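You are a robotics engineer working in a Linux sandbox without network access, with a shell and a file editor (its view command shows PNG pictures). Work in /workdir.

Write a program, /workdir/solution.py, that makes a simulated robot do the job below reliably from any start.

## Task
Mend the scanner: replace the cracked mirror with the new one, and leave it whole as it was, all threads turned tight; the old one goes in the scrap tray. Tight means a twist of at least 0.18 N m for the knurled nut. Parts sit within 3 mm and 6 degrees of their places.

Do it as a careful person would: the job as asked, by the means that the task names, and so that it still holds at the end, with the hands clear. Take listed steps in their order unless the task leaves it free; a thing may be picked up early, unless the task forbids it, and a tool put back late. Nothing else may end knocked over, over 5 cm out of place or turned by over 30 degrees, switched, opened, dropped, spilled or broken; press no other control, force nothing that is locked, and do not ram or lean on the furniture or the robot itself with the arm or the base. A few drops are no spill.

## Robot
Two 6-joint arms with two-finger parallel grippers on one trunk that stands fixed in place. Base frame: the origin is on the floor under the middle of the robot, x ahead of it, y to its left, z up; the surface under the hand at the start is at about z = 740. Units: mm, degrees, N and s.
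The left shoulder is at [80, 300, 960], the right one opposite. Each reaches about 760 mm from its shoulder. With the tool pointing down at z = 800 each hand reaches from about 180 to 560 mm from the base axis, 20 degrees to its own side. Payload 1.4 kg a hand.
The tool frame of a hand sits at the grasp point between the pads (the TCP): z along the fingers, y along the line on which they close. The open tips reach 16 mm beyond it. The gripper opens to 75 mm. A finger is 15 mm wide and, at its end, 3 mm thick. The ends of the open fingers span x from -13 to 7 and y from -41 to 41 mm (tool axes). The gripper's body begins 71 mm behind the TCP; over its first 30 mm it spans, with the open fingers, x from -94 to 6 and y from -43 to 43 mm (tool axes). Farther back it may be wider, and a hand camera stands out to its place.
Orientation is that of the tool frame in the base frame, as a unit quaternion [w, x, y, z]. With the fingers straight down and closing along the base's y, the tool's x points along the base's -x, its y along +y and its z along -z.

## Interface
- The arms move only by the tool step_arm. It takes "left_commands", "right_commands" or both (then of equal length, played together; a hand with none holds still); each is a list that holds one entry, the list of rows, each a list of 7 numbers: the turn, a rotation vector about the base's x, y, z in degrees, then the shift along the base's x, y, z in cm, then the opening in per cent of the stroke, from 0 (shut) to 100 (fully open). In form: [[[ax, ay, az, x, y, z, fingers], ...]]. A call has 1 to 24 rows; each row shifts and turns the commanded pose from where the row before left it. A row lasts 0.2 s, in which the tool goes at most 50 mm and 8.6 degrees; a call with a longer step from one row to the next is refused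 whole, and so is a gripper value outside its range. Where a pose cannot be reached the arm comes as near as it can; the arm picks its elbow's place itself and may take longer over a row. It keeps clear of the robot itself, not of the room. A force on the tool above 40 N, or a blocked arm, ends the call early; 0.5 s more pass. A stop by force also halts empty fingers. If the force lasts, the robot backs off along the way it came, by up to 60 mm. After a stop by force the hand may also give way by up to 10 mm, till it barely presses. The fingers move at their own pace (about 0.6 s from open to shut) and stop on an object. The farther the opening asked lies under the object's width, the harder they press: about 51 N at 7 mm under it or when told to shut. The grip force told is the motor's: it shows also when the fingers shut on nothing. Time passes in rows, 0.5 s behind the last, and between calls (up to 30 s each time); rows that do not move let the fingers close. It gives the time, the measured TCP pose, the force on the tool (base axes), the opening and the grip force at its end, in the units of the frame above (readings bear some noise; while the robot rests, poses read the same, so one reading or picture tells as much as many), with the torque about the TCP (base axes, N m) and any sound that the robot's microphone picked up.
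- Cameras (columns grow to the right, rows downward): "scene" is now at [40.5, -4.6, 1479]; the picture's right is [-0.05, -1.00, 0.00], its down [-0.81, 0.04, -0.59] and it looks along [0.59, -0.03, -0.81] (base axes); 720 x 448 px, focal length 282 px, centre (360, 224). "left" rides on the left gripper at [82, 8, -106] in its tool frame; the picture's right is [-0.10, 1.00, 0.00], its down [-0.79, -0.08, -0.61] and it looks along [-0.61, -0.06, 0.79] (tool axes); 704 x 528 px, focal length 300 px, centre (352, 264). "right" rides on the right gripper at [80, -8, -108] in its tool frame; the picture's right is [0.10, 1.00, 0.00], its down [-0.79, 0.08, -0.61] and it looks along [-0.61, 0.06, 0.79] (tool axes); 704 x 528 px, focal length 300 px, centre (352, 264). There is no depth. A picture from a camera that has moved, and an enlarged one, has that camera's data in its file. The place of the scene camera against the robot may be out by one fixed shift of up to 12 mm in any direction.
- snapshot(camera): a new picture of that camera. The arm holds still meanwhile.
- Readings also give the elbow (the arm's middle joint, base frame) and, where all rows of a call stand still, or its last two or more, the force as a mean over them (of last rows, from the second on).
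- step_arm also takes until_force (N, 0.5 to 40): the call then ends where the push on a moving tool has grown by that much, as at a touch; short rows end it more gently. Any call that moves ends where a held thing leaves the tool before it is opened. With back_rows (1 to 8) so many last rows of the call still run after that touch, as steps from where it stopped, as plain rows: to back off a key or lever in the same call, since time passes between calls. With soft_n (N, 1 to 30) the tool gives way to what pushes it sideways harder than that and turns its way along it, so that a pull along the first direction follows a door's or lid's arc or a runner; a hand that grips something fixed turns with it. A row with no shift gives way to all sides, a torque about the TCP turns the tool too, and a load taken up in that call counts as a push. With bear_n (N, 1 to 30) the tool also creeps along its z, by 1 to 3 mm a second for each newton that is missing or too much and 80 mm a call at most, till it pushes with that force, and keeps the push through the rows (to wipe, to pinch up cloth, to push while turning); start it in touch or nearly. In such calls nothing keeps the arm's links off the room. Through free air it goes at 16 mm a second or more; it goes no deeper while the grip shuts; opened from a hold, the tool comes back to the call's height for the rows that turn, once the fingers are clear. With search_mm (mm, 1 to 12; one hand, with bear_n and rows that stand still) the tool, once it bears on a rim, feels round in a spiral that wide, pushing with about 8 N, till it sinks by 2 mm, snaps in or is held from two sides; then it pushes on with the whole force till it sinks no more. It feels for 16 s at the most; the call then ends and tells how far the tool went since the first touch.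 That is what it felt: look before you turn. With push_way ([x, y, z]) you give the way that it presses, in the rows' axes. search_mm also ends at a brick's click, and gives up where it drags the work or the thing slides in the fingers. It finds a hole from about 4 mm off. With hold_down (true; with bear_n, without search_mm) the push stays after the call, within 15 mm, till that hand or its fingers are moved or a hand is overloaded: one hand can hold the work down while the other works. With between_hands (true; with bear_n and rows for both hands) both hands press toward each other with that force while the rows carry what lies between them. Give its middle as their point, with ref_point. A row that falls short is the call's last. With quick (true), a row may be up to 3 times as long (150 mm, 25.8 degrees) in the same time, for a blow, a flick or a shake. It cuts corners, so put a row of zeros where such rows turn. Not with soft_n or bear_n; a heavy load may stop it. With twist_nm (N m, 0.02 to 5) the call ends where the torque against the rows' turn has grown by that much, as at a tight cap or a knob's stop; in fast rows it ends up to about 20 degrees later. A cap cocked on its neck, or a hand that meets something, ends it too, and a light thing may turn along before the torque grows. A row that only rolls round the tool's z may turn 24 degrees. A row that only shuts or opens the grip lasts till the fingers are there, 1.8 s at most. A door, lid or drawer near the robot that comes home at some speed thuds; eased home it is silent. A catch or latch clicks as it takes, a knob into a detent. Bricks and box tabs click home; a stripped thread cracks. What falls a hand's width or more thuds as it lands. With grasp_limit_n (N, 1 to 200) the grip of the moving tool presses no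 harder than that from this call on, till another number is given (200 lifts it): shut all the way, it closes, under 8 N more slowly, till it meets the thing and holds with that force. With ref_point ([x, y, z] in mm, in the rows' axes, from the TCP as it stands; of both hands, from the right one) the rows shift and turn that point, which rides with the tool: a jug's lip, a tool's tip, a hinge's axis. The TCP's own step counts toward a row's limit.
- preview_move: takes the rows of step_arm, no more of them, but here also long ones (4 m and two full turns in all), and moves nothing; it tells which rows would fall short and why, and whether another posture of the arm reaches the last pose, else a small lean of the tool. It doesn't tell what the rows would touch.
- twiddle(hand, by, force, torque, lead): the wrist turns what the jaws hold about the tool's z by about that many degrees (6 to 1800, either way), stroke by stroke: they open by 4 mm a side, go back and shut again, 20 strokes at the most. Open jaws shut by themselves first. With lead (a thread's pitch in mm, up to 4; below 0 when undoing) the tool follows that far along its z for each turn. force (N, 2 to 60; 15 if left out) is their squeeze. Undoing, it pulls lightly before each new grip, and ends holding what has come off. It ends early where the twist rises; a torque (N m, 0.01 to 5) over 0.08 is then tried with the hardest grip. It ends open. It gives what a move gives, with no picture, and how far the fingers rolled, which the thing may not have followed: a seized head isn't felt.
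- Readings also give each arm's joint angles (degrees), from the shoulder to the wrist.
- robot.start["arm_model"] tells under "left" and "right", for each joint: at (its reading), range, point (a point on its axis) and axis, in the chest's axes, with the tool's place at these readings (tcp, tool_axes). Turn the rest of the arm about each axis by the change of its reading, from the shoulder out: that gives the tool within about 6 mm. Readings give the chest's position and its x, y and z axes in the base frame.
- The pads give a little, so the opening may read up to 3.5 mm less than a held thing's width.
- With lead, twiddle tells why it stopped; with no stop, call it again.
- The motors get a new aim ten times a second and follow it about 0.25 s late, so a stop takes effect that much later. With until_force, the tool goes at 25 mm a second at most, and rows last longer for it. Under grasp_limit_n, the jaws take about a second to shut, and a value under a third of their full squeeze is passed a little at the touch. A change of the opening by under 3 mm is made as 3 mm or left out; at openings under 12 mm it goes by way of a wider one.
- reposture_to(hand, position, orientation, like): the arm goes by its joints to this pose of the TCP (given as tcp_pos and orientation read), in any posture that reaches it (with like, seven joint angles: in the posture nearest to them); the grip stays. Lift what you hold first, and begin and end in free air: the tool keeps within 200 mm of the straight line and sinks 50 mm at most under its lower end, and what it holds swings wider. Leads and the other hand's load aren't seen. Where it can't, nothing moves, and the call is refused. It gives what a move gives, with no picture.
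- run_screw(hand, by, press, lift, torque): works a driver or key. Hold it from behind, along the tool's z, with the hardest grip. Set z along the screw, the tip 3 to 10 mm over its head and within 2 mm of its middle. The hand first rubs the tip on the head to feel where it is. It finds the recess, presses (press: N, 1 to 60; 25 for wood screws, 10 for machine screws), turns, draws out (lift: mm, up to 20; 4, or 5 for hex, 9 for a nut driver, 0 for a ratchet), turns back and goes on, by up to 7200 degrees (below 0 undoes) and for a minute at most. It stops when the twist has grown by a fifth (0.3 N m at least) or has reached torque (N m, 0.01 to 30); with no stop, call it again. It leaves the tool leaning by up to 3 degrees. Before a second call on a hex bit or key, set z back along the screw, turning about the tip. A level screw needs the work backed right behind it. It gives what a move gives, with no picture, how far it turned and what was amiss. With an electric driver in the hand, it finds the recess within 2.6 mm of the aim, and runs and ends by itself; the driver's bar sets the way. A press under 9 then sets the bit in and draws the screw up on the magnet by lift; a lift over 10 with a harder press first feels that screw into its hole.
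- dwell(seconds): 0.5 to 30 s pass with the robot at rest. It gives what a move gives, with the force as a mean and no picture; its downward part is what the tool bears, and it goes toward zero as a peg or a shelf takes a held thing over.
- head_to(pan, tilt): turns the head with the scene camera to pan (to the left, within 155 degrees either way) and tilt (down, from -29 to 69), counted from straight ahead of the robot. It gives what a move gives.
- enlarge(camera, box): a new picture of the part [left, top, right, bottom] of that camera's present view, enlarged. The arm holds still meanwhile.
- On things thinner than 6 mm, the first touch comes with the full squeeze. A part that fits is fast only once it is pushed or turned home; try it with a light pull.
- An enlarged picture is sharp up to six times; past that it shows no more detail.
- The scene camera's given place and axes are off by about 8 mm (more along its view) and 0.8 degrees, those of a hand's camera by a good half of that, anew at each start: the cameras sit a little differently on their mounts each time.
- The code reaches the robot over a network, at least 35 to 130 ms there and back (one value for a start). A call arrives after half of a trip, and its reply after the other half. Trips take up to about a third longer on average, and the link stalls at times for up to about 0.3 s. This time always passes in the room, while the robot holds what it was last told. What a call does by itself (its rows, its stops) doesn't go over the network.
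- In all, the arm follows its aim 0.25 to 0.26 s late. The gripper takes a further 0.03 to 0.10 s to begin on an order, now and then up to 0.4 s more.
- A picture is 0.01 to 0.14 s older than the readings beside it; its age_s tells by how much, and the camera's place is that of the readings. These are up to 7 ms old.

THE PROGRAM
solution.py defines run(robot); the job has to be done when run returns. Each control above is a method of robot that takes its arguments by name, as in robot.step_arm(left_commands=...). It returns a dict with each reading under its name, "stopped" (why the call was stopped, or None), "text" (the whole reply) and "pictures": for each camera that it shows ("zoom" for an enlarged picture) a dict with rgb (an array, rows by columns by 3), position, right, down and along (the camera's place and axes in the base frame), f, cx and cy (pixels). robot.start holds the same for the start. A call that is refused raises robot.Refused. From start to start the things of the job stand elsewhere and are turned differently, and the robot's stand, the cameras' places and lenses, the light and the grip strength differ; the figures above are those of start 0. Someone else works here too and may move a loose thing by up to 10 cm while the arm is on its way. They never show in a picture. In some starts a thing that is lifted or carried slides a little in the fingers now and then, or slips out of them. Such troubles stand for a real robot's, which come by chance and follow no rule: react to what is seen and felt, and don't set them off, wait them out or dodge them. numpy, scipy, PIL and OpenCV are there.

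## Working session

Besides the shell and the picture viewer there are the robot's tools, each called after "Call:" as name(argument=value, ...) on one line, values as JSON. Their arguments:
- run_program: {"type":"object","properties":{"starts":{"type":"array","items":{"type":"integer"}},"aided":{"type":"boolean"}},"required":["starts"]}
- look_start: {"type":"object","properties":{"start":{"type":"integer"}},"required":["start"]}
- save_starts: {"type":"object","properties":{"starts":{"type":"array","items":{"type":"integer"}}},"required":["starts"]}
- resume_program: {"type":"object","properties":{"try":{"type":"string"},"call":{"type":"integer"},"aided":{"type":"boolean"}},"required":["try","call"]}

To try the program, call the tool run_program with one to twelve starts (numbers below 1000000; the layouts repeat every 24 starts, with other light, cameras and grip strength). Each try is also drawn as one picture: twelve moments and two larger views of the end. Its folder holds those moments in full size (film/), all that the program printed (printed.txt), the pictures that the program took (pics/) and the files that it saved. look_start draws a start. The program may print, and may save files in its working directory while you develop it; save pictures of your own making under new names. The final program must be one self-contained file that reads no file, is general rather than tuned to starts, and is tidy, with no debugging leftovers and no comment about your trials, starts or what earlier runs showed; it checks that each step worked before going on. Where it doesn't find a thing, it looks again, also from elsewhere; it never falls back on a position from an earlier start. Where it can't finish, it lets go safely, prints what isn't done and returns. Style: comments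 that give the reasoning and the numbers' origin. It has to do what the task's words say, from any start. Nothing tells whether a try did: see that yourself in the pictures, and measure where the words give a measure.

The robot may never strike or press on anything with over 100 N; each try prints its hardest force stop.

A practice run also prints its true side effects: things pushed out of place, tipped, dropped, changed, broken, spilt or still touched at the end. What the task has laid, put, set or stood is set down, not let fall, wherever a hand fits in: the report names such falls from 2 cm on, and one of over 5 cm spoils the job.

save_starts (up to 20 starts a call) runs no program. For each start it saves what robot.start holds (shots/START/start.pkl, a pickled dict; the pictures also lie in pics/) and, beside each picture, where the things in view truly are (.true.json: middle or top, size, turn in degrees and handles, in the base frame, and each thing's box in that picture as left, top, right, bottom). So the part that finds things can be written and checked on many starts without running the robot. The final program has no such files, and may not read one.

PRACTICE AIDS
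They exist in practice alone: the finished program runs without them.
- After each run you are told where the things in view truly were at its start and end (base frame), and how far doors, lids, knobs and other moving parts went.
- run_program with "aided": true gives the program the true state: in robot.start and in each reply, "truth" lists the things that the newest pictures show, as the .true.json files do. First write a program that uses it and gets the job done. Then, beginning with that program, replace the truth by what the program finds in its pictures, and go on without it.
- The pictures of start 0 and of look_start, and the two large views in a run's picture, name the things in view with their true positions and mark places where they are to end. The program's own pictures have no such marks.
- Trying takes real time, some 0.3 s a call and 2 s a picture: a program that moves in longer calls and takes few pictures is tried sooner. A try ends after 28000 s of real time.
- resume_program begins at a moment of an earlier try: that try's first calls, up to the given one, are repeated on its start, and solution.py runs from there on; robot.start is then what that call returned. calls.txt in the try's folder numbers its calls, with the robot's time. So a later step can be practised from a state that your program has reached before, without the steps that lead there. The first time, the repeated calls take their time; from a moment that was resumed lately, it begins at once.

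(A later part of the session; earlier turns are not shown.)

Call:
run_program(starts=[168,169,170,171,172,173,174,175,176,177,178,179])

```text
start 168: the program ran to its end; ended at 2279 s after 639 calls; force stops 0; side effects: scan nut on the floor; picture: runs/049_start168/film.png
truly, at the start (base frame, mm): scanner body middle [504.0, -289.0, 800.0], turned -83.0 degrees; mirror middle [650.0, -280.0, 764.0], turned 129.0 degrees; light shield middle [504.0, -289.0, 795.0], turned -83.0 degrees; scanner window middle [504.0, -289.0, 812.0], turned -83.0 degrees; laser head middle [504.0, -289.0, 854.0], turned -83.0 degrees; knurled nut middle [498.0, -238.0, 854.0], turned -83.0 degrees; knurled nut middle [510.0, -341.0, 854.0], turned -83.0 degrees; cracked mirror middle [504.0, -289.0, 810.0], turned -83.0 degrees; scan scrap top [562.0, -99.0, 744.0], turned -106.0 degrees; scrap tray middle [562.0, -99.0, 755.0], turned -106.0 degrees
truly, at the end (base frame, mm): scanner body middle [504.0, -290.0, 800.0], turned -83.0 degrees; mirror middle [650.0, -280.0, 764.0], turned 129.0 degrees; light shield middle [504.0, -290.0, 795.0], turned -83.0 degrees; scanner window middle [503.0, -290.0, 812.0], turned -83.0 degrees; laser head middle [504.0, -290.0, 854.0], turned -83.0 degrees; knurled nut middle [438.0, -172.0, 747.0], turned 15.0 degrees; cracked mirror middle [504.0, -290.0, 810.0], turned -83.0 degrees; scan scrap top [562.0, -99.0, 744.0], turned -106.0 degrees
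While trying to take a nut off: the right hand was stopped: stopped in row 7 (right hand): the held thing left the tool; the commanded pose is now the measured one.
While trying to take a nut off: the nut is nowhere to be seen.
While trying to take a nut off: the nut is nowhere to be seen.
Not done: take a nut off; take the laser head off; take the window off; take the light shield off; see which way the mirror faces; put the cracked mirror in the scrap tray; fit the new mirror; fit the light shield; fit the window; fit the laser head; put a nut on and turn it tight; put a nut on and turn it tight.

start 169: the program ran to its end; ended at 1449 s after 814 calls; force stops 0; side effects: none; picture: runs/049_start169/film.png
truly, at the start (base frame, mm): scanner body middle [495.0, -231.0, 800.0], turned -82.0 degrees; mirror middle [653.0, -197.0, 764.0], turned -175.0 degrees; light shield middle [495.0, -231.0, 795.0], turned -82.0 degrees; scanner window middle [495.0, -231.0, 812.0], turned -82.0 degrees; laser head middle [495.0, -231.0, 854.0], turned -82.0 degrees; knurled nut middle [487.0, -179.0, 854.0], turned -82.0 degrees; knurled nut middle [502.0, -282.0, 854.0], turned -82.0 degrees; cracked mirror middle [495.0, -231.0, 810.0], turned -82.0 degrees; scan scrap top [526.0, -19.0, 744.0], turned 65.0 degrees; scrap tray middle [526.0, -19.0, 755.0], turned 65.0 degrees
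truly, at the end (base frame, mm): scanner body middle [495.0, -231.0, 800.0], turned -82.0 degrees; mirror middle [495.0, -231.0, 810.0], turned -82.0 degrees; light shield middle [494.0, -231.0, 795.0], turned -82.0 degrees; scanner window middle [494.0, -231.0, 812.0], turned -82.0 degrees; laser head middle [494.0, -231.0, 854.0], turned -82.0 degrees; knurled nut middle [487.0, -179.0, 854.0], turned -43.0 degrees; knurled nut middle [502.0, -282.0, 854.0], turned -35.0 degrees; cracked mirror middle [527.0, -17.0, 768.0], turned 65.0 degrees; scan scrap top [526.0, -19.0, 744.0], turned 65.0 degrees
A nut is tight: the twist read 0.40 N m.
A nut is tight: the twist read 0.38 N m.
The scanner is mended.

start 170: the program ran to its end; ended at 1470 s after 830 calls; force stops 0; side effects: none; picture: runs/049_start170/film.png
truly, at the start (base frame, mm): scanner body middle [450.0, -145.0, 800.0], turned -102.0 degrees; mirror middle [603.0, -217.0, 764.0], turned 120.0 degrees; light shield middle [450.0, -145.0, 795.0], turned -102.0 degrees; scanner window middle [450.0, -145.0, 812.0], turned -102.0 degrees; laser head middle [450.0, -145.0, 854.0], turned -102.0 degrees; knurled nut middle [461.0, -94.0, 854.0], turned -102.0 degrees; knurled nut middle [439.0, -196.0, 854.0], turned -102.0 degrees; cracked mirror middle [450.0, -145.0, 810.0], turned -102.0 degrees; scan scrap top [499.0, 52.0, 744.0], turned -57.0 degrees; scrap tray middle [499.0, 52.0, 755.0], turned -57.0 degrees
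truly, at the end (base frame, mm): scanner body middle [450.0, -144.0, 800.0], turned -102.0 degrees; mirror middle [449.0, -144.0, 810.0], turned -102.0 degrees; light shield middle [449.0, -145.0, 795.0], turned -103.0 degrees; scanner window middle [449.0, -144.0, 812.0], turned -105.0 degrees; laser head middle [449.0, -144.0, 854.0], turned -102.0 degrees; knurled nut middle [461.0, -94.0, 854.0], turned -60.0 degrees; knurled nut middle [439.0, -195.0, 854.0], turned -66.0 degrees; cracked mirror middle [502.0, 56.0, 768.0], turned -37.0 degrees; scan scrap top [499.0, 53.0, 744.0], turned -57.0 degrees
While trying to put the cracked mirror in the scrap tray: the cracked mirror has been moved.
A nut is tight: the twist read 0.41 N m.
A nut is tight: the twist read 0.36 N m.
The scanner is mended.

start 171: the program ran to its end; ended at 1523 s after 858 calls; force stops 0; side effects: none; picture: runs/049_start171/film.png
truly, at the start (base frame, mm): scanner body middle [537.0, -282.0, 800.0], turned -125.0 degrees; mirror middle [575.0, -426.0, 764.0], turned 16.0 degrees; light shield middle [536.0, -282.0, 795.0], turned -125.0 degrees; scanner window middle [536.0, -282.0, 812.0], turned -125.0 degrees; laser head middle [536.0, -282.0, 854.0], turned -125.0 degrees; knurled nut middle [566.0, -239.0, 854.0], turned -125.0 degrees; knurled nut middle [507.0, -325.0, 854.0], turned -125.0 degrees; cracked mirror middle [536.0, -282.0, 810.0], turned -125.0 degrees; scan scrap top [511.0, 47.0, 744.0], turned -86.0 degrees; scrap tray middle [511.0, 47.0, 755.0], turned -86.0 degrees
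truly, at the end (base frame, mm): scanner body middle [537.0, -282.0, 800.0], turned -125.0 degrees; mirror middle [536.0, -282.0, 810.0], turned -125.0 degrees; light shield middle [536.0, -281.0, 795.0], turned -134.0 degrees; scanner window middle [536.0, -281.0, 812.0], turned -125.0 degrees; laser head middle [536.0, -282.0, 854.0], turned -125.0 degrees; knurled nut middle [566.0, -239.0, 854.0], turned -28.0 degrees; knurled nut middle [507.0, -325.0, 854.0], turned -84.0 degrees; cracked mirror middle [516.0, 50.0, 768.0], turned -35.0 degrees; scan scrap top [511.0, 47.0, 744.0], turned -86.0 degrees
While trying to fit the light shield: the light shield has been moved.
A nut is tight: the twist read 0.39 N m.
A nut is tight: the twist read 0.36 N m.
The scanner is mended.

start 172: the program ran to its end; ended at 1574 s after 880 calls; force stops 0; side effects: none; picture: runs/049_start172/film.png
truly, at the start (base frame, mm): scanner body middle [461.0, -65.0, 800.0], turned -95.0 degrees; mirror middle [575.0, -60.0, 764.0], turned -149.0 degrees; light shield middle [461.0, -65.0, 795.0], turned -95.0 degrees; scanner window middle [461.0, -65.0, 812.0], turned -95.0 degrees; laser head middle [461.0, -65.0, 854.0], turned -95.0 degrees; knurled nut middle [465.0, -14.0, 854.0], turned -95.0 degrees; knurled nut middle [456.0, -117.0, 854.0], turned -95.0 degrees; cracked mirror middle [461.0, -65.0, 810.0], turned -95.0 degrees; scan scrap top [552.0, 259.0, 744.0], turned -91.0 degrees; scrap tray middle [552.0, 259.0, 755.0], turned -91.0 degrees
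truly, at the end (base frame, mm): scanner body middle [460.0, -65.0, 800.0], turned -95.0 degrees; mirror middle [460.0, -66.0, 810.0], turned -95.0 degrees; light shield middle [461.0, -66.0, 795.0], turned -96.0 degrees; scanner window middle [460.0, -66.0, 812.0], turned -98.0 degrees; laser head middle [460.0, -66.0, 854.0], turned -95.0 degrees; knurled nut middle [465.0, -14.0, 854.0], turned -98.0 degrees; knurled nut middle [456.0, -117.0, 854.0], turned -56.0 degrees; cracked mirror middle [554.0, 259.0, 768.0], turned 89.0 degrees; scan scrap top [552.0, 259.0, 744.0], turned -91.0 degrees
While trying to fit the new mirror: the new mirror has been moved.
A nut is tight: the twist read 0.39 N m.
A nut is tight: the twist read 0.39 N m.
The scanner is mended.

start 173: the program ran to its end; ended at 1936 s after 984 calls; force stops 0; side effects: none; picture: runs/049_start173/film.png
truly, at the start (base frame, mm): scanner body middle [487.0, 31.0, 800.0], turned -178.0 degrees; mirror middle [520.0, -178.0, 764.0], turned 131.0 degrees; light shield middle [487.0, 31.0, 795.0], turned -178.0 degrees; scanner window middle [487.0, 31.0, 812.0], turned -178.0 degrees; laser head middle [487.0, 31.0, 854.0], turned -178.0 degrees; knurled nut middle [539.0, 32.0, 854.0], turned -178.0 degrees; knurled nut middle [435.0, 29.0, 854.0], turned -178.0 degrees; cracked mirror middle [487.0, 31.0, 810.0], turned -178.0 degrees; scan scrap top [606.0, 251.0, 744.0], turned -64.0 degrees; scrap tray middle [606.0, 251.0, 755.0], turned -64.0 degrees
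truly, at the end (base frame, mm): scanner body middle [487.0, 30.0, 800.0], turned -178.0 degrees; scanner window middle [488.0, 30.0, 812.0], turned -178.0 degrees; laser head middle [488.0, 30.0, 854.0], turned -178.0 degrees; knurled nut middle [539.0, 32.0, 854.0], turned -120.0 degrees; knurled nut middle [435.0, 28.0, 854.0], turned 164.0 degrees; cracked mirror middle [612.0, 253.0, 768.0], turned -116.0 degrees; scan scrap top [607.0, 251.0, 744.0], turned -64.0 degrees
A nut is tight: the twist read 0.36 N m.
A nut is tight: the twist read 0.38 N m.
The scanner is mended.

start 174: the program ran to its end; ended at 1411 s after 768 calls; force stops 0; side effects: none; picture: runs/049_start174/film.png
truly, at the start (base frame, mm): scanner body middle [464.0, -395.0, 800.0], turned -168.0 degrees; mirror middle [430.0, -524.0, 764.0], turned 161.0 degrees; light shield middle [464.0, -395.0, 795.0], turned -168.0 degrees; scanner window middle [464.0, -395.0, 812.0], turned -168.0 degrees; laser head middle [464.0, -395.0, 854.0], turned -168.0 degrees; knurled nut middle [514.0, -385.0, 854.0], turned -168.0 degrees; knurled nut middle [413.0, -406.0, 854.0], turned -168.0 degrees; cracked mirror middle [464.0, -395.0, 810.0], turned -168.0 degrees; scan scrap top [429.0, -161.0, 744.0], turned -65.0 degrees; scrap tray middle [429.0, -161.0, 755.0], turned -65.0 degrees
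truly, at the end (base frame, mm): scanner body middle [464.0, -395.0, 800.0], turned -170.0 degrees; mirror middle [464.0, -395.0, 810.0], turned -170.0 degrees; light shield middle [464.0, -394.0, 795.0], turned -170.0 degrees; scanner window middle [463.0, -395.0, 812.0], turned -170.0 degrees; laser head middle [463.0, -394.0, 854.0], turned -170.0 degrees; knurled nut middle [515.0, -385.0, 854.0], turned -21.0 degrees; knurled nut middle [413.0, -404.0, 854.0], turned -132.0 degrees; cracked mirror middle [429.0, -162.0, 768.0], turned 116.0 degrees; scan scrap top [429.0, -161.0, 744.0], turned -65.0 degrees
While trying to fit the laser head: the laser head has been moved.
A nut is tight: the twist read 0.37 N m.
A nut is tight: the twist read 0.39 N m.
The scanner is mended.

start 175: the program ran to its end; ended at 1656 s after 882 calls; force stops 0; side effects: none; picture: runs/049_start175/film.png
truly, at the start (base frame, mm): scanner body middle [488.0, -70.0, 800.0], turned -22.0 degrees; mirror middle [474.0, -222.0, 764.0], turned -27.0 degrees; light shield middle [488.0, -70.0, 795.0], turned -22.0 degrees; scanner window middle [488.0, -70.0, 812.0], turned -22.0 degrees; laser head middle [488.0, -70.0, 854.0], turned -22.0 degrees; knurled nut middle [440.0, -50.0, 854.0], turned -22.0 degrees; knurled nut middle [536.0, -89.0, 854.0], turned -22.0 degrees; scan scrap top [538.0, 96.0, 744.0], turned -81.0 degrees; scrap tray middle [538.0, 96.0, 755.0], turned -81.0 degrees
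truly, at the end (base frame, mm): scanner body middle [488.0, -71.0, 800.0], turned -23.0 degrees; mirror middle [488.0, -71.0, 810.0], turned -22.0 degrees; light shield middle [489.0, -71.0, 795.0], turned -22.0 degrees; scanner window middle [489.0, -71.0, 812.0], turned -23.0 degrees; laser head middle [488.0, -71.0, 854.0], turned -23.0 degrees; knurled nut middle [440.0, -51.0, 854.0], turned 22.0 degrees; knurled nut middle [536.0, -91.0, 854.0], turned 81.0 degrees; cracked mirror middle [547.0, 100.0, 768.0], turned -50.0 degrees; scan scrap top [539.0, 96.0, 744.0], turned -81.0 degrees
While trying to fit the new mirror: the new mirror has been moved.
A nut is tight: the twist read 0.38 N m.
A nut is tight: the twist read 0.40 N m.
The scanner is mended.

start 176: the program ran to its end; ended at 1739 s after 932 calls; force stops 1, the hardest at 40 N; side effects: none; picture: runs/049_start176/film.png
truly, at the start (base frame, mm): scanner body middle [467.0, -108.0, 800.0], turned -25.0 degrees; mirror middle [439.0, -379.0, 764.0], turned -60.0 degrees; light shield middle [467.0, -108.0, 795.0], turned -25.0 degrees; scanner window middle [467.0, -108.0, 812.0], turned -25.0 degrees; laser head middle [467.0, -108.0, 854.0], turned -25.0 degrees; knurled nut middle [420.0, -86.0, 854.0], turned -25.0 degrees; knurled nut middle [514.0, -130.0, 854.0], turned -25.0 degrees; cracked mirror middle [467.0, -108.0, 810.0], turned -25.0 degrees; scan scrap top [427.0, 132.0, 744.0], turned -120.0 degrees; scrap tray middle [427.0, 132.0, 755.0], turned -120.0 degrees
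truly, at the end (base frame, mm): scanner body middle [467.0, -109.0, 800.0], turned -25.0 degrees; mirror middle [467.0, -109.0, 810.0], turned -25.0 degrees; light shield middle [467.0, -109.0, 795.0], turned -17.0 degrees; scanner window middle [468.0, -109.0, 812.0], turned -25.0 degrees; laser head middle [467.0, -108.0, 854.0], turned -25.0 degrees; knurled nut middle [420.0, -87.0, 854.0], turned -56.0 degrees; knurled nut middle [514.0, -130.0, 854.0], turned -16.0 degrees; cracked mirror middle [431.0, 135.0, 768.0], turned -30.0 degrees; scan scrap top [427.0, 132.0, 744.0], turned -120.0 degrees
While trying to take a nut off: the right hand was stopped: stopped in row 11 (right hand): the held thing left the tool; the commanded pose is now the measured one.
While trying to take a nut off: the hand has no room to put the nut down.
While trying to fit the light shield: the light shield has been moved.
A nut is tight: the twist read 0.39 N m.
A nut is tight: the twist read 0.37 N m.
The scanner is mended.

start 177: the program ran to its end; ended at 1441 s after 806 calls; force stops 0; side effects: none; picture: runs/049_start177/film.png
truly, at the start (base frame, mm): scanner body middle [382.0, -205.0, 800.0], turned -58.0 degrees; mirror middle [575.0, -216.0, 764.0], turned 86.0 degrees; light shield middle [382.0, -205.0, 795.0], turned -58.0 degrees; scanner window middle [382.0, -205.0, 812.0], turned -58.0 degrees; laser head middle [382.0, -205.0, 854.0], turned -58.0 degrees; knurled nut middle [355.0, -161.0, 854.0], turned -58.0 degrees; knurled nut middle [410.0, -249.0, 854.0], turned -58.0 degrees; cracked mirror middle [382.0, -205.0, 810.0], turned -58.0 degrees; scan scrap top [478.0, -16.0, 744.0], turned -112.0 degrees; scrap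 tray middle [478.0, -16.0, 755.0], turned -112.0 degrees
truly, at the end (base frame, mm): scanner body middle [382.0, -205.0, 800.0], turned -58.0 degrees; light shield middle [382.0, -205.0, 795.0], turned -58.0 degrees; scanner window middle [382.0, -205.0, 812.0], turned -58.0 degrees; laser head middle [383.0, -205.0, 854.0], turned -59.0 degrees; knurled nut middle [355.0, -161.0, 854.0], turned -15.0 degrees; knurled nut middle [409.0, -250.0, 854.0], turned -21.0 degrees; cracked mirror middle [478.0, -14.0, 768.0], turned 69.0 degrees; scan scrap top [478.0, -15.0, 744.0], turned -112.0 degrees
While trying to fit the laser head: the right hand was stopped: stopped in row 7 (right hand): the held thing left the tool; the commanded pose is now the measured one.
A nut is tight: the twist read 0.37 N m.
A nut is tight: the twist read 0.40 N m.
The scanner is mended.

start 178: the program ran to its end; ended at 1424 s after 808 calls; force stops 0; side effects: none; picture: runs/049_start178/film.png
truly, at the start (base frame, mm): scanner body middle [377.0, -111.0, 800.0], turned -137.0 degrees; mirror middle [583.0, -148.0, 764.0], turned -54.0 degrees; light shield middle [377.0, -111.0, 795.0], turned -137.0 degrees; scanner window middle [377.0, -111.0, 812.0], turned -137.0 degrees; laser head middle [377.0, -111.0, 854.0], turned -137.0 degrees; knurled nut middle [415.0, -75.0, 854.0], turned -137.0 degrees; knurled nut middle [339.0, -146.0, 854.0], turned -137.0 degrees; cracked mirror middle [377.0, -111.0, 810.0], turned -137.0 degrees; scan scrap top [458.0, 92.0, 744.0], turned 104.0 degrees; scrap tray middle [458.0, 92.0, 755.0], turned 104.0 degrees
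truly, at the end (base frame, mm): scanner body middle [377.0, -110.0, 800.0], turned -137.0 degrees; mirror middle [377.0, -111.0, 810.0], turned -137.0 degrees; light shield middle [378.0, -111.0, 795.0], turned -137.0 degrees; scanner window middle [377.0, -111.0, 812.0], turned -138.0 degrees; laser head middle [377.0, -111.0, 854.0], turned -138.0 degrees; knurled nut middle [415.0, -75.0, 854.0], turned -94.0 degrees; knurled nut middle [339.0, -146.0, 854.0], turned -105.0 degrees; cracked mirror middle [457.0, 90.0, 768.0], turned 164.0 degrees; scan scrap top [458.0, 91.0, 744.0], turned 104.0 degrees
While trying to fit the light shield: the light shield has been moved.
A nut is tight: the twist read 0.39 N m.
A nut is tight: the twist read 0.38 N m.
The scanner is mended.

start 179: the program ran to its end; ended at 1417 s after 818 calls; force stops 0; side effects: none; picture: runs/049_start179/film.png
truly, at the start (base frame, mm): scanner body middle [506.0, -284.0, 800.0], turned -119.0 degrees; mirror middle [342.0, -141.0, 764.0], turned -120.0 degrees; light shield middle [506.0, -284.0, 795.0], turned -119.0 degrees; scanner window middle [506.0, -284.0, 812.0], turned -119.0 degrees; laser head middle [506.0, -284.0, 854.0], turned -119.0 degrees; knurled nut middle [531.0, -238.0, 854.0], turned -119.0 degrees; knurled nut middle [480.0, -329.0, 854.0], turned -119.0 degrees; cracked mirror middle [506.0, -284.0, 810.0], turned -119.0 degrees; scan scrap top [516.0, 6.0, 744.0], turned 2.0 degrees
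truly, at the end (base frame, mm): scanner body middle [506.0, -283.0, 800.0], turned -119.0 degrees; mirror middle [505.0, -283.0, 810.0], turned -119.0 degrees; light shield middle [505.0, -283.0, 795.0], turned -119.0 degrees; scanner window middle [506.0, -283.0, 812.0], turned -120.0 degrees; laser head middle [506.0, -283.0, 854.0], turned -119.0 degrees; knurled nut middle [531.0, -238.0, 854.0], turned -74.0 degrees; knurled nut middle [480.0, -329.0, 854.0], turned -82.0 degrees; cracked mirror middle [518.0, 10.0, 768.0], turned 2.0 degrees; scan scrap top [516.0, 6.0, 744.0], turned 2.0 degrees
While trying to put a nut on and turn it tight: the nut has been moved.
A nut is tight: the twist read 0.36 N m.
A nut is tight: the twist read 0.36 N m.
The scanner is mended.
```

```bash
cd /workdir && cmp solution.py /tmp/solution_049.py && wc -l solution.py && ls src dev | head -80 && ls runs | tail -15 && cat runs/049_start168/printed.txt | tail -40
```

```text
1802 solution.py
dev:
base0.py
breakaway.py
ck.py
dbg.py
drop2.py
drop3.py
e1.py
e10.py
e2.py
e3.py
e4.py
e5.py
e6.py
e7.py
e8.py
e9.py
ed.py
fall.py
fing.pkl
fitslog.py
g1.py
g2.py
g3.py
g4.py
g5.py
g6.py
held_eval.py
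held_set.py
j0.py
m1.py
m2.py
m3.py
m4.py
mkres.py
mont.py
off.py
p1.py
rep.py
res.py
sh.sh
st.py
stats.py
t1.py
trace.py
v1.py
v2.py
v3.py
v4.py
v5.py
verbose.py
views.pkl
vis0.py
vision_old.py
wide.py
wide2.py
wide3.py
wide4.py
wide5.py
wide_true.pkl

src:
10_geometry.py
20_shapes.py
30_vision.py
35_table.py
40_arm.py
50_planning.py
60_bench.py
70_job.py
90_run.py
048_start165
048_start166
048_start167
049_start168
049_start169
049_start170
049_start171
049_start172
049_start173
049_start174
049_start175
049_start176
049_start177
049_start178
049_start179
While trying to take a nut off: the right hand was stopped: stopped in row 7 (right hand): the held thing left the tool; the commanded pose is now the measured one.
While trying to take a nut off: the nut is nowhere to be seen.
While trying to take a nut off: the nut is nowhere to be seen.
Not done: take a nut off; take the laser head off; take the window off; take the light shield off; see which way the mirror faces; put the cracked mirror in the scrap tray; fit the new mirror; fit the light shield; fit the window; fit the laser head; put a nut on and turn it tight; put a nut on and turn it tight.
```

```bash
cd /workdir && cat runs/049_start176/printed.txt | tail -40; ls runs/049_start176; grep -n -i "stop\|force" runs/049_start176/calls.txt | head -40
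```

```text
While trying to take a nut off: the right hand was stopped: stopped in row 11 (right hand): the held thing left the tool; the commanded pose is now the measured one.
While trying to take a nut off: the hand has no room to put the nut down.
While trying to fit the light shield: the light shield has been moved.
A nut is tight: the twist read 0.39 N m.
A nut is tight: the twist read 0.37 N m.
The scanner is mended.
calls.txt
film
film.png
pics
printed.txt
solution.py
```

```bash
cd /workdir && cat src/70_job.py
```

```text
# ---------------------------------------------------------------- the job

SQUEEZE = 5.5     # an opening this far under a part's width grips it with 35 N (7 mm give the full 51 N)
THREAD = 6.0      # a nut runs this far on its stud, at 1 mm a turn, and then rests on the thread's start
SNUG = 0.27       # the twist asked of the torque stop: half as much again as the task's 0.18 N m
TIGHT = 0.36      # the twist to be read, friction (0.1 at most) included; at 0.5 the scanner turns on the table


class Job(Bench):

    # ---- choosing grips and places

    def merits(self, part, T):
        """The merits of all grips on a part at T, among the things as they now stand."""
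        merits = grip_merits(self.arms, part, T, self.blocks(part, min(TABLE, T[2, 3])))
        # Over a post, a camera that looks away from the scanner's middle sees little of it.
        out = (inv(T) @ self.survey.body())[:2, 3] / -POST
        away = np.maximum(out @ [np.cos(np.radians(YAWS)), np.sin(np.radians(YAWS))], 0) * (norm(out) < 1.1)
        return merits * np.where(merits > 0, 1 - 0.8 * away, 1)

    def preferred(self, merits):
        """A change of arms takes long, so the busy one is kept while it has room enough."""
        return merits * np.where(merits > 0, [[[1 if arm is self.busy else 0.3]] for arm in self.arms], 1)

    def free(self, part, points):
        """Which places on the table are free for a part. The room round them is for the fingers; the
        new mirror gets more, since a hand may have to lean far to take it."""
        keep = distances(points, self.blocks(part)[1:])[0].min(1) > part.radius + 45
        for other, room in ((self.new, 110), (self.tray, 100)):
            if other is not part and other.on == "table":
                keep &= norm(points - other.T[:3, 3], axis=1) > part.radius + room
        return keep

    def spots(self, part, *near):
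        """Free places on the table, the handiest first."""
        points = self.map.place(np.argwhere(self.map.room()[::5, ::5] > part.radius + 25) * 5)
        points = points[self.free(part, points)]
        # What slips from the fingers may roll on, so it had better not be carried toward the table's edge.
        cost = 2 * np.maximum(110 - self.map.inland()[tuple(self.map.cell(points).T)], 0)
        for T in near:
            arm = self.busy if len(near) == 1 else min(self.arms, key=lambda arm: norm(T[:3, 3] - arm.base))
            reach = norm((points - arm.base)[:, :2], axis=1)   # a hand has most room 290 to 430 mm from its base
            cost = cost + norm(points - T[:3, 3], axis=1) + 5 * np.maximum(abs(reach - 360) - 70, 0)
        while np.isfinite(cost).any():
            p = points[cost.argmin()]
            cost[norm(points - p, axis=1) < 40] = np.inf
            yield upright(*p)

    def plan(self, part, goal, turns):
        """Arm, lean, the hand's yaw against the part's, and the pose at which to put the part down:
        the goal, or else a place on the table from which a new grip, or the other arm, reaches it.
        With no goal, any free place will do. The last value tells whether that ends the move."""
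        start = self.place(part)
        here = self.preferred(self.merits(part, start))
        enough = min(0, here.max() - 0.01)   # where it stands, a tight grip is better than none
        if part.tipped or enough < -0.5:
            return self.rescue(part)
        here = np.where(here > enough, np.maximum(here, 0.01), here)
        if goal is not None:
            there = self.merits(part, goal)
            merit, i, lean, yaw, turn = common_grip(here, there, turns)
            if merit > 0:
                return self.arms[i], lean, yaw, goal @ upright(0, 0, 0, turn), True
        for _, spot in zip(range(12), self.spots(part, *[start] + [goal] * (goal is not None))):
            between, options = self.merits(part, spot), []
            for turn in YAWS:
                merit, i, lean, yaw, _ = common_grip(here, between, (turn,))
                if goal is not None:
                    merit = min(merit, common_grip(np.roll(between, -turn // 10, 2), there, turns)[0])
                options.append((merit, i, lean, yaw, turn))
            merit, i, lean, yaw, turn = max(options)
            if merit > 0:
                return self.arms[i], lean, yaw, spot @ upright(0, 0, 0, turn), goal is None
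        return self.rescue(part)

    def rescue(self, part):
        """As plan, with no place chosen yet, for a part that has fallen over or into a corner. It is
        taken with the hand leant one way, to be put down with the hand leant the other way. The table
        leaves room for 40 degrees each; from there the part topples upright, or is taken again."""
        T, options = self.place(part), []
        blocks = self.blocks(part, min(TABLE, T[2, 3]))
        yaws = (0, 180) if part.tipped and len(part.turns) <= 2 else YAWS
        for arm, lean, yaw in product(self.arms, range(-55, 56, 5), yaws):
            G = part.grip(T, yaw, lean)
            room = way_room(arm, part, G)
            if room > 0.3:
                room = min(room, *(hand_room(P, part.width + PLAY, blocks) for P in (G, part.clear_of(G))))
                closed = apply(inv(T) @ G, fingers(part.width + 4))
                if room > 0.1 and min(solid.distance(closed) for solid in part.model) > 1:
                    tilt = max(abs(lean_of(inv(T @ part.lie) @ G)) - 40, 0)
                    cost = tilt + 60 * max(1 - room, 0) - 2 * min(room, 3) + 8 * (arm is not self.busy)
                    options.append((cost, arm, lean, yaw))
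        if not options:
            raise Trouble(f"no hand can get at the {part.name}")
        return *min(options, key=lambda option: option[0])[1:], None, False

    # ---- taking and putting

    def descend(self, arm, G, heights, mm=10):
        """Down in stages, each of which also takes out what friction has left of the last."""
        for height in heights:
            self.go(arm, raised(G, height), mm=mm, until_force=22 if mm <= 4 else None)

    def pick(self, arm, part, lean, yaw):
        """Take a part that has just been looked at, and lift it clear of its guides."""
        planned, arm.opening = self.place(part), part.width + PLAY
        self.travel(arm, part.clear_of(part.grip(planned, yaw, lean)))
        if part.on == "scanner" and not self.sight_body(arm):
            raise Trouble("the scanner isn't seen")
        self.expect(part, planned)
        self.go(arm, part.clear_of(part.grip(self.place(part), yaw, lean)), mm=20)
        if not (self.sight(arm, part) if part.on == "table" else self.sight_body(arm)):
            raise Trouble(f"the {part.name} isn't seen")
        self.expect(part, planned)
        G = part.grip(self.place(part), yaw, lean)
        arm.settle(part.clear_of(G), 0.8)
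        for share in (0.2, 0):
            self.go(arm, part.clear_of(G, share), mm=8)
        arm.settle(G, 0.7)
        arm.grip(part.width - SQUEEZE)
        self.lift(arm, part, G)

    def expect(self, part, planned):
        """A grip that was planned for another place has to be planned anew."""
        if norm(gap(planned, self.place(part))[[0, 1, 5]]) > 12:
            raise Trouble(f"the {part.name} has been moved")

    def lift(self, arm, part, G):
        """Raise a gripped part. If the scanner rises with it, it is still fast, and is put back."""
        if not self.holds(arm, part):
            raise Trouble(f"the fingers have missed the {part.name}")
        seat = part.T if part.on == "scanner" else None
        part.T, part.on = inv(G) @ self.place(part), arm
        self.go(arm, raised(G, 10), mm=4)
        if seat is not None:
            found = self.fit_body(arm)
            if found is None or (arm.camera @ found.T @ seat)[2, 3] - DECK - seat[2, 3] > 4:
                self.go(arm, G, mm=4)
                self.release(arm, part, "scanner", seat)
                raise Trouble(f"the {part.name} doesn't seem to come away from the scanner")
            for height in np.arange(part.guide + 10, 16, -15)[::-1]:
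                self.go(arm, raised(G, height), mm=5)
        self.sight_held(arm, part)

    def release(self, arm, part, on, T):
        """Let go of a part that has come to stand at T, and draw the hand clear of it."""
        part.on, part.T = on, T
        arm.grip(part.width + PLAY)
        self.go(arm, part.clear_of(arm.tool), mm=10)

    def fits(self, arm, part, T, least):
        """Whether the hand has room to put its load at T, and to rise again, which takes less."""
        G, blocks = T @ inv(part.T), self.blocks(floor=apply(T, part.points)[:, 2].min() - 2)
        rising = arm_room(arm, over(G, self.hang(arm))) + 2
        return min(arm_room(arm, G), rising, hand_room(G, part.width + PLAY, blocks)) > least

    def check_spot(self, arm, part, T):
        """Something may have been put there since the head looked."""
        table = TableMap(arm.picture(), arm.camera, T[:3, 3])
        hidden = table.shadow(apply(self.place(part), part.points), 12) | ~table.seen
        taken = table.shadow(cylinder(part.radius + 12, 0, 0) + [*T[:2, 3], TABLE]) & ~hidden & ~table.bare
        if taken.sum() > 25:
            self.map.bare &= ~taken
            raise Trouble(f"the place for the {part.name} is taken")

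    def set_down(self, arm, part, T, in_tray=False):
        """Lower a held part at T till it bears on the table or in the tray, and only then let go."""
        self.travel(arm, T @ inv(part.T))
        self.sight_held(arm, part)
        if in_tray:
            if not (self.sight(arm, self.tray) or self.find(arm, self.tray)):
                raise Trouble("the scrap tray is lost")
            T = upright(*self.tray.T[:2, 3], T[2, 3], yaw_of(T))
            self.travel(arm, T @ inv(part.T))
        else:
            self.check_spot(arm, part, T)
        if not self.fits(arm, part, T, 0.3):
            raise Trouble(f"the hand has no room to put the {part.name} down")
        self.descend(arm, T @ inv(part.T), [20, 10], 15)
        arm.sink(10, 4)
        if abs(self.place(part)[2, 3] - T[2, 3]) > 8:
            raise Trouble(f"the {part.name} meets something over the table")
        self.release(arm, part, "table", levelled(self.place(part)))
        part.astray = part.tipped or not self.sight(arm, part)

    def park(self, arm, part):
        """Put a held part on any free place that this grip reaches, as nearly upright as the hand can lean."""
        best = lean_of(inv(part.T @ part.lie))
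        leans = sorted([best, *range(-70, 71, 5)], key=lambda lean: abs(wrap(lean - best)))
        spots = [spot[:3, 3] for spot in islice(self.spots(part, self.place(part)), 20)]
        for lean, p, roll in product(leans, spots, (0, 35, -35, 70, -70, 95, -95)):
            G = tool_pose(p, bearing(arm, p) + roll, lean)
            points = apply(G @ part.T, part.points)
            G = pose(p - [*points.mean(0)[:2], points[:, 2].min()]) @ G
            if (self.fits(arm, part, G @ part.T, 0.8) and way_room(arm, part, G) > 0.8
                    and route(arm, G, self.blocks(), self.hang(arm))):
                return self.set_down(arm, part, G @ part.T)
        raise Trouble(f"no place is free for the {part.name}")

    def recover(self):
        """After a mishap: empty the hand, gently, and get it clear of the work."""
        arm = self.busy
        arm.take(self.robot.dwell(seconds=0.5))
        part = self.load(arm)
        if part is not None and self.holds(arm, part):
            return self.park(arm, part)
        if part is not None:
            part.on, part.T, part.astray = "table", self.place(part), True
        arm.grip(max(arm.opening, (arm.width if part is None else part.width) + 6))
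        self.go(arm, over(arm.tool, 18), mm=8)

    def withdraw(self):
        """Leave the table with empty hands. A part for which no place is found is lowered where it is."""
        for _ in range(3):
            with suppress(Trouble, self.robot.Refused):
                self.recover()
                return self.stand_aside(self.busy)
        if self.load(self.busy) is not None:
            self.busy.sink(self.place(self.load(self.busy))[2, 3] - TABLE, 4)
        self.busy.grip(min(self.busy.width + PLAY, 75))
        self.busy.move(over(self.busy.tool, 60), mm=8)

    def insert(self, arm, part, seat, rest=0.0):
        """Lower a held part till it is 'rest' above its seat (a pose in the scanner's frame). It and
        the scanner are measured from the same place, so the errors of arm and camera cancel."""
        def goal():
            return self.survey.body() @ seat @ inv(part.T)

        def height():
            return arm.tool[2, 3] - goal()[2, 3] - rest

        self.travel(arm, goal())
        for attempt in range(4):
            for _ in range(2):
                if not self.sight_held(arm, part):
                    raise Trouble(f"the {part.name} isn't seen in the fingers")
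                if not self.sight_body(arm):
                    raise Trouble("the scanner isn't seen")
                # Fingers that hold it too low do no harm, if the part is then within 2 mm of its rest.
                if not self.fits(arm, part, raised(self.survey.body() @ seat, rest + 2), 0.3):
                    raise Trouble(f"the hand has no room to fit the {part.name}")
                if norm(gap(arm.tool, goal())[[0, 1, 5]]) > 8:
                    self.travel(arm, goal())
                    continue
                self.descend(arm, goal(), [part.guide + 12], 12)
            arm.settle(raised(goal(), part.guide + 12), 0.5)
            self.descend(arm, goal(), [part.guide + 7, part.guide + 3], 5)
            # The pushing arm yields unseen by a millimetre or more, so a part that is home reads under 0.
            for push, feel, near in ((5, False, 0.8), (9, False, 0.8), (9, True, 0.8), (9, True, 2)):
                if feel:
                    arm.feel_in()
                arm.sink(height(), push)
                if height() < near:
                    return self.release(arm, part, "scanner", raised(seat, rest))
            self.go(arm, raised(goal(), part.guide + 12), mm=5)
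        raise Trouble(f"the {part.name} won't go into its seat")

    def check_seat(self, arm, part):
        """Look whether a part sits well within the task's 3 mm and 6 degrees of where it was put.
        One view may err, so it is only taken to be wrong when two agree on that."""
        meant, wrong = part.T, []
        for _ in chain([None], self.viewpoints(arm, apply(self.place(part), (0, 0, part.height / 2)))):
            T = self.sight_seated(arm, part, [0.8, 0.8, 2, 1.5, 1.5, 8], lifts=(0, 4)) if self.sight_body(arm) else None
            if T is None:
                continue
            miss = gap(meant, T)
            if norm(miss[:2]) < 2.2 and miss[2] < 1.8 and tilt_of(T) < 3 and (abs(miss[5]) < 3 or part is not self.new):
                return
            wrong.append(miss)
            if len(wrong) == 2:
                part.T = moved(meant, np.mean(wrong, 0))
                raise Trouble(f"the {part.name} doesn't sit right")
        part.astray = True
        raise Trouble(f"the {part.name} isn't seen in its seat")

    def locate(self, part):
        """Look at a part before taking it, and search for it if it isn't there."""
        if part.astray or not self.find(self.busy, part):
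            if part.on == "scanner" and not part.astray:
                raise Trouble("the scanner is lost")
            self.hunt(part)

    def bring(self, part, goal=None):
        """Move a part to "tray", to its "seat", or with no goal to any free place on the table."""
        for _ in range(10):
            self.locate(part)
            if goal is None and part.on == "table" and not part.tipped and self.free(part, part.T[None, :3, 3])[0]:
                return
            T = {None: None, "tray": raised(self.tray.T, 4), "seat": self.survey.body() @ part.seat}[goal]
            body = self.survey.body()
            arm, lean, yaw, T, last = self.plan(part, T, part.turns if goal == "seat" else YAWS)
            if arm is not self.busy:
                self.employ(arm)
                continue
            self.pick(arm, part, lean, yaw)
            if T is None:
                self.park(arm, part)
            elif last and goal == "seat":
                self.insert(arm, part, inv(body) @ T, THREAD * (part in self.nuts))
                self.check_seat(arm, part)
            else:
                self.set_down(arm, part, T, last and goal == "tray")
            if last and not part.astray:
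                return
        raise Trouble(f"the {part.name} can't be brought to its place")

    # ---- the nuts

    def nut_pose(self, nut, lean, yaw):
        return pinching(apply(self.place(nut), (0, 0, nut.pinch)), yaw, lean)

    def reach_nut(self, nut, loosen):
        """Set the open fingers round a nut. Gives the arm, its lean and the ends of a stroke."""
        self.employ(max(self.arms, key=lambda arm: np.diff(self.sweep(arm, nut)[1:]) * (1 + (arm is self.busy))))
        arm = self.busy
        if not self.find(arm, nut):
            raise Trouble("the scanner is lost")
        lean, low, high = self.sweep(arm, nut)
        if high - low < 20:
            raise Trouble("no hand can turn the nut")
        first, last = (low, high) if loosen else (high, low)
        planned, arm.opening = self.place(nut), nut.width + PLAY
        self.travel(arm, self.nut_pose(nut, lean, first))
        if not self.sight_body(arm):
            raise Trouble("the scanner isn't seen")
        self.expect(nut, planned)
        arm.settle(raised(self.nut_pose(nut, lean, first), 24), 0.8)
        self.descend(arm, self.nut_pose(nut, lean, first), [0], 8)
        return arm, lean, first, last

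    def swing(self, arm, nut, lean, last, opening, step, **options):
        """Set the fingers' opening, then turn the hand about the nut to the yaw 'last'."""
        middle = bearing(arm, arm.tool[:3, 3])
        first = middle + wrap(yaw_of(arm.tool) - middle)
        # Only the wrist's roll is light enough to turn by 'step' a row; the other joints get 4 degrees.
        path = [posture(arm.base, self.nut_pose(nut, lean, yaw))[0][:5] for yaw in np.linspace(first, last, 12)]
        rows = max(abs(last - first) / step, abs(np.diff(path, axis=0)).max(1).sum() / 4)
        yaws = np.linspace(first, last, 1 + int(np.clip(np.ceil(rows), 1, 20)))[1:]
        steps = [np.zeros(6)] * 2 + arm.steps_along([self.nut_pose(nut, lean, yaw) for yaw in yaws], 100, 25)
        done = arm.play(steps, [opening] * len(steps), quick=True, **options)
        return done, abs(middle + wrap(yaw_of(arm.tool) - middle) - first)

    def rise_of(self, arm, nut):
        """Look how far a nut stands above its seat. That also keeps the strokes true to the stud."""
        if not self.sight_body(arm):
            raise Trouble("the scanner isn't seen")
        T = self.sight_seated(arm, nut, [0.2, 0.2, 3, 0.3, 0.3, 0.1], lifts=range(-4, 5, 2))
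        return None if T is None else T[2, 3] - nut.seat[2, 3]

    def unscrew(self, nut):
        """Turn a nut up its thread stroke by stroke, and one turn more. The first stroke grips hardest,
        to break it loose; after that a lighter grip doesn't drag the scanner along."""
        arm, lean, first, last = self.reach_nut(nut, True)
        turns = nut.T[2, 3] - nut.seat[2, 3]
        for stroke in range(int(12 * 360 / abs(last - first))):
            arm.settle(self.nut_pose(nut, lean, first), 0.8, 2)
            _, angle = self.swing(arm, nut, lean, last, nut.width - (7.5 if stroke == 0 else 4.5), 16)
            turns += angle / 360
            nut.T = raised(nut.seat, min(turns, THREAD))
            self.swing(arm, nut, lean, first, nut.width + PLAY, 23)
            if stroke % 3 == 0 or turns > THREAD + 1:
                rise = self.rise_of(arm, nut)
                if rise is not None and rise < min(turns, THREAD) - 1.2:   # the fingers have slipped on it
                    turns = max(rise, 0)
                if turns > THREAD + 1:
                    return self.go(arm, raised(arm.tool, 24), mm=10)
        raise Trouble("a nut won't come off")

    def screw(self, nut):
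        """Run a nut down with a light grip, till the twist rises and the nut is seen to be at its seat."""
        arm, lean, first, last = self.reach_nut(nut, False)
        turns = THREAD - (nut.T[2, 3] - nut.seat[2, 3])
        for stroke in range(int(12 * 360 / abs(last - first))):
            arm.settle(self.nut_pose(nut, lean, first), 0.8, 2)
            free, angle = self.swing(arm, nut, lean, last, nut.width - 2.5, 16, twist_nm=0.15)
            turns += angle / 360
            nut.T = raised(nut.seat, max(THREAD - turns, 0))
            self.swing(arm, nut, lean, first, nut.width + PLAY, 23)
            if stroke % 3 == 2 or not free or turns > THREAD + 1.5:
                rise = self.rise_of(arm, nut)
                if rise is not None and rise > max(THREAD - turns, 0) + 1.5:
                    turns = max(THREAD - rise, 0)
                elif turns > THREAD - 1.5 and not free or turns > THREAD + 1.5:
                    break
        else:
            raise Trouble("a nut won't run down")
        nut.T = nut.seat
        self.tighten(arm, nut, lean, first, last)

    def tighten(self, arm, nut, lean, first, last):
        """With the hardest grip, since a lighter one slips on the knurl. The torque stop discounts the
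        joints' friction but leaves nothing to read, so the last degrees are turned step by step. The
        readings scatter by 0.04 N m, so three are averaged. Even this grip may slip a little short of
        the aim; a nut that is snug by then gets one more stroke with a fresh grip."""
        best = 0.0
        for _ in range(20):
            arm.settle(self.nut_pose(nut, lean, first), 0.6)
            arm.grip(0)
            free, angle = self.swing(arm, nut, lean, first - min(30, (first - last) / 2), 0, 2, twist_nm=SNUG)
            twists = [0.0] * 3
            while not free and np.mean(twists[-3:]) < TIGHT and len(twists) < 15:
                angle += 2
                step = gap(*(arm.reading_for(self.nut_pose(nut, lean, first - a)) for a in (angle - 2, angle)))
                arm.play([step, np.zeros(6)])
                twists.append(arm.torque[2])
            self.swing(arm, nut, lean, first, nut.width + PLAY, 8)
            self.rise_of(arm, nut)
            was_snug, best = best > SNUG, max(best, np.convolve(twists, np.ones(3) / 3).max())
            if was_snug or best >= TIGHT:
                print(f"A nut is tight: the twist read {best:.2f} N m.")
                return self.go(arm, raised(arm.tool, 24), mm=10)
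        raise Trouble("a nut won't tighten")

    def take_nut_off(self, nut):
        if nut.astray:
            self.locate(nut)
        if nut.on == "scanner":
            self.unscrew(nut)
        self.bring(nut)

    def put_nut_on(self, nut):
        if nut.astray:
            self.locate(nut)
        if nut.on != "scanner" or nut.T[2, 3] - nut.seat[2, 3] > THREAD + 1.8:
            self.bring(nut, "seat")
        self.screw(nut)

    # ---- all of it

    def note_facing(self):
        """The body looks alike from both sides; the cracked mirror shows which way the new one must face."""
        for _ in self.viewpoints(self.busy, self.survey.body()[:3, 3]):
            T = self.sight_seated(self.busy, self.old, [1, 1, 1, 0.3, 0.3, 10], turns=range(0, 360, 30)) \
                if self.sight_body(self.busy) else None
            if T is not None:
                square = 90 * round(yaw_of(T) / 90)
                self.old.T = self.new.seat = upright(0, 0, 0, square if abs(yaw_of(T) - square) < 10 else yaw_of(T))
                return
        raise Trouble("the cracked mirror isn't seen")

    def scrap(self):
        """If the mirror has slipped into the tray where no hand gets at it again, it may stay there."""
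        try:
            self.bring(self.old, "tray")
        except Trouble:
            inside = abs((inv(self.tray.T) @ self.place(self.old))[:3, 3]) < (62, 52, 10)   # within its walls
            if self.old.astray or self.old.on != "table" or not inside.all():
                raise

    def steps(self):
        stack = [self.head, self.window, self.shield]
        steps = [("find the things", self.overview)]
        steps += [("take a nut off", self.take_nut_off, nut) for nut in self.nuts]
        steps += [(f"take the {part.name} off", self.bring, part) for part in stack]
        steps += [("see which way the mirror faces", self.note_facing),
                  ("put the cracked mirror in the scrap tray", self.scrap)]
        steps += [(f"fit the {part.name}", self.bring, part, "seat") for part in [self.new] + stack[::-1]]
        return steps + [("put a nut on and turn it tight", self.put_nut_on, nut) for nut in self.nuts[::-1]]
```

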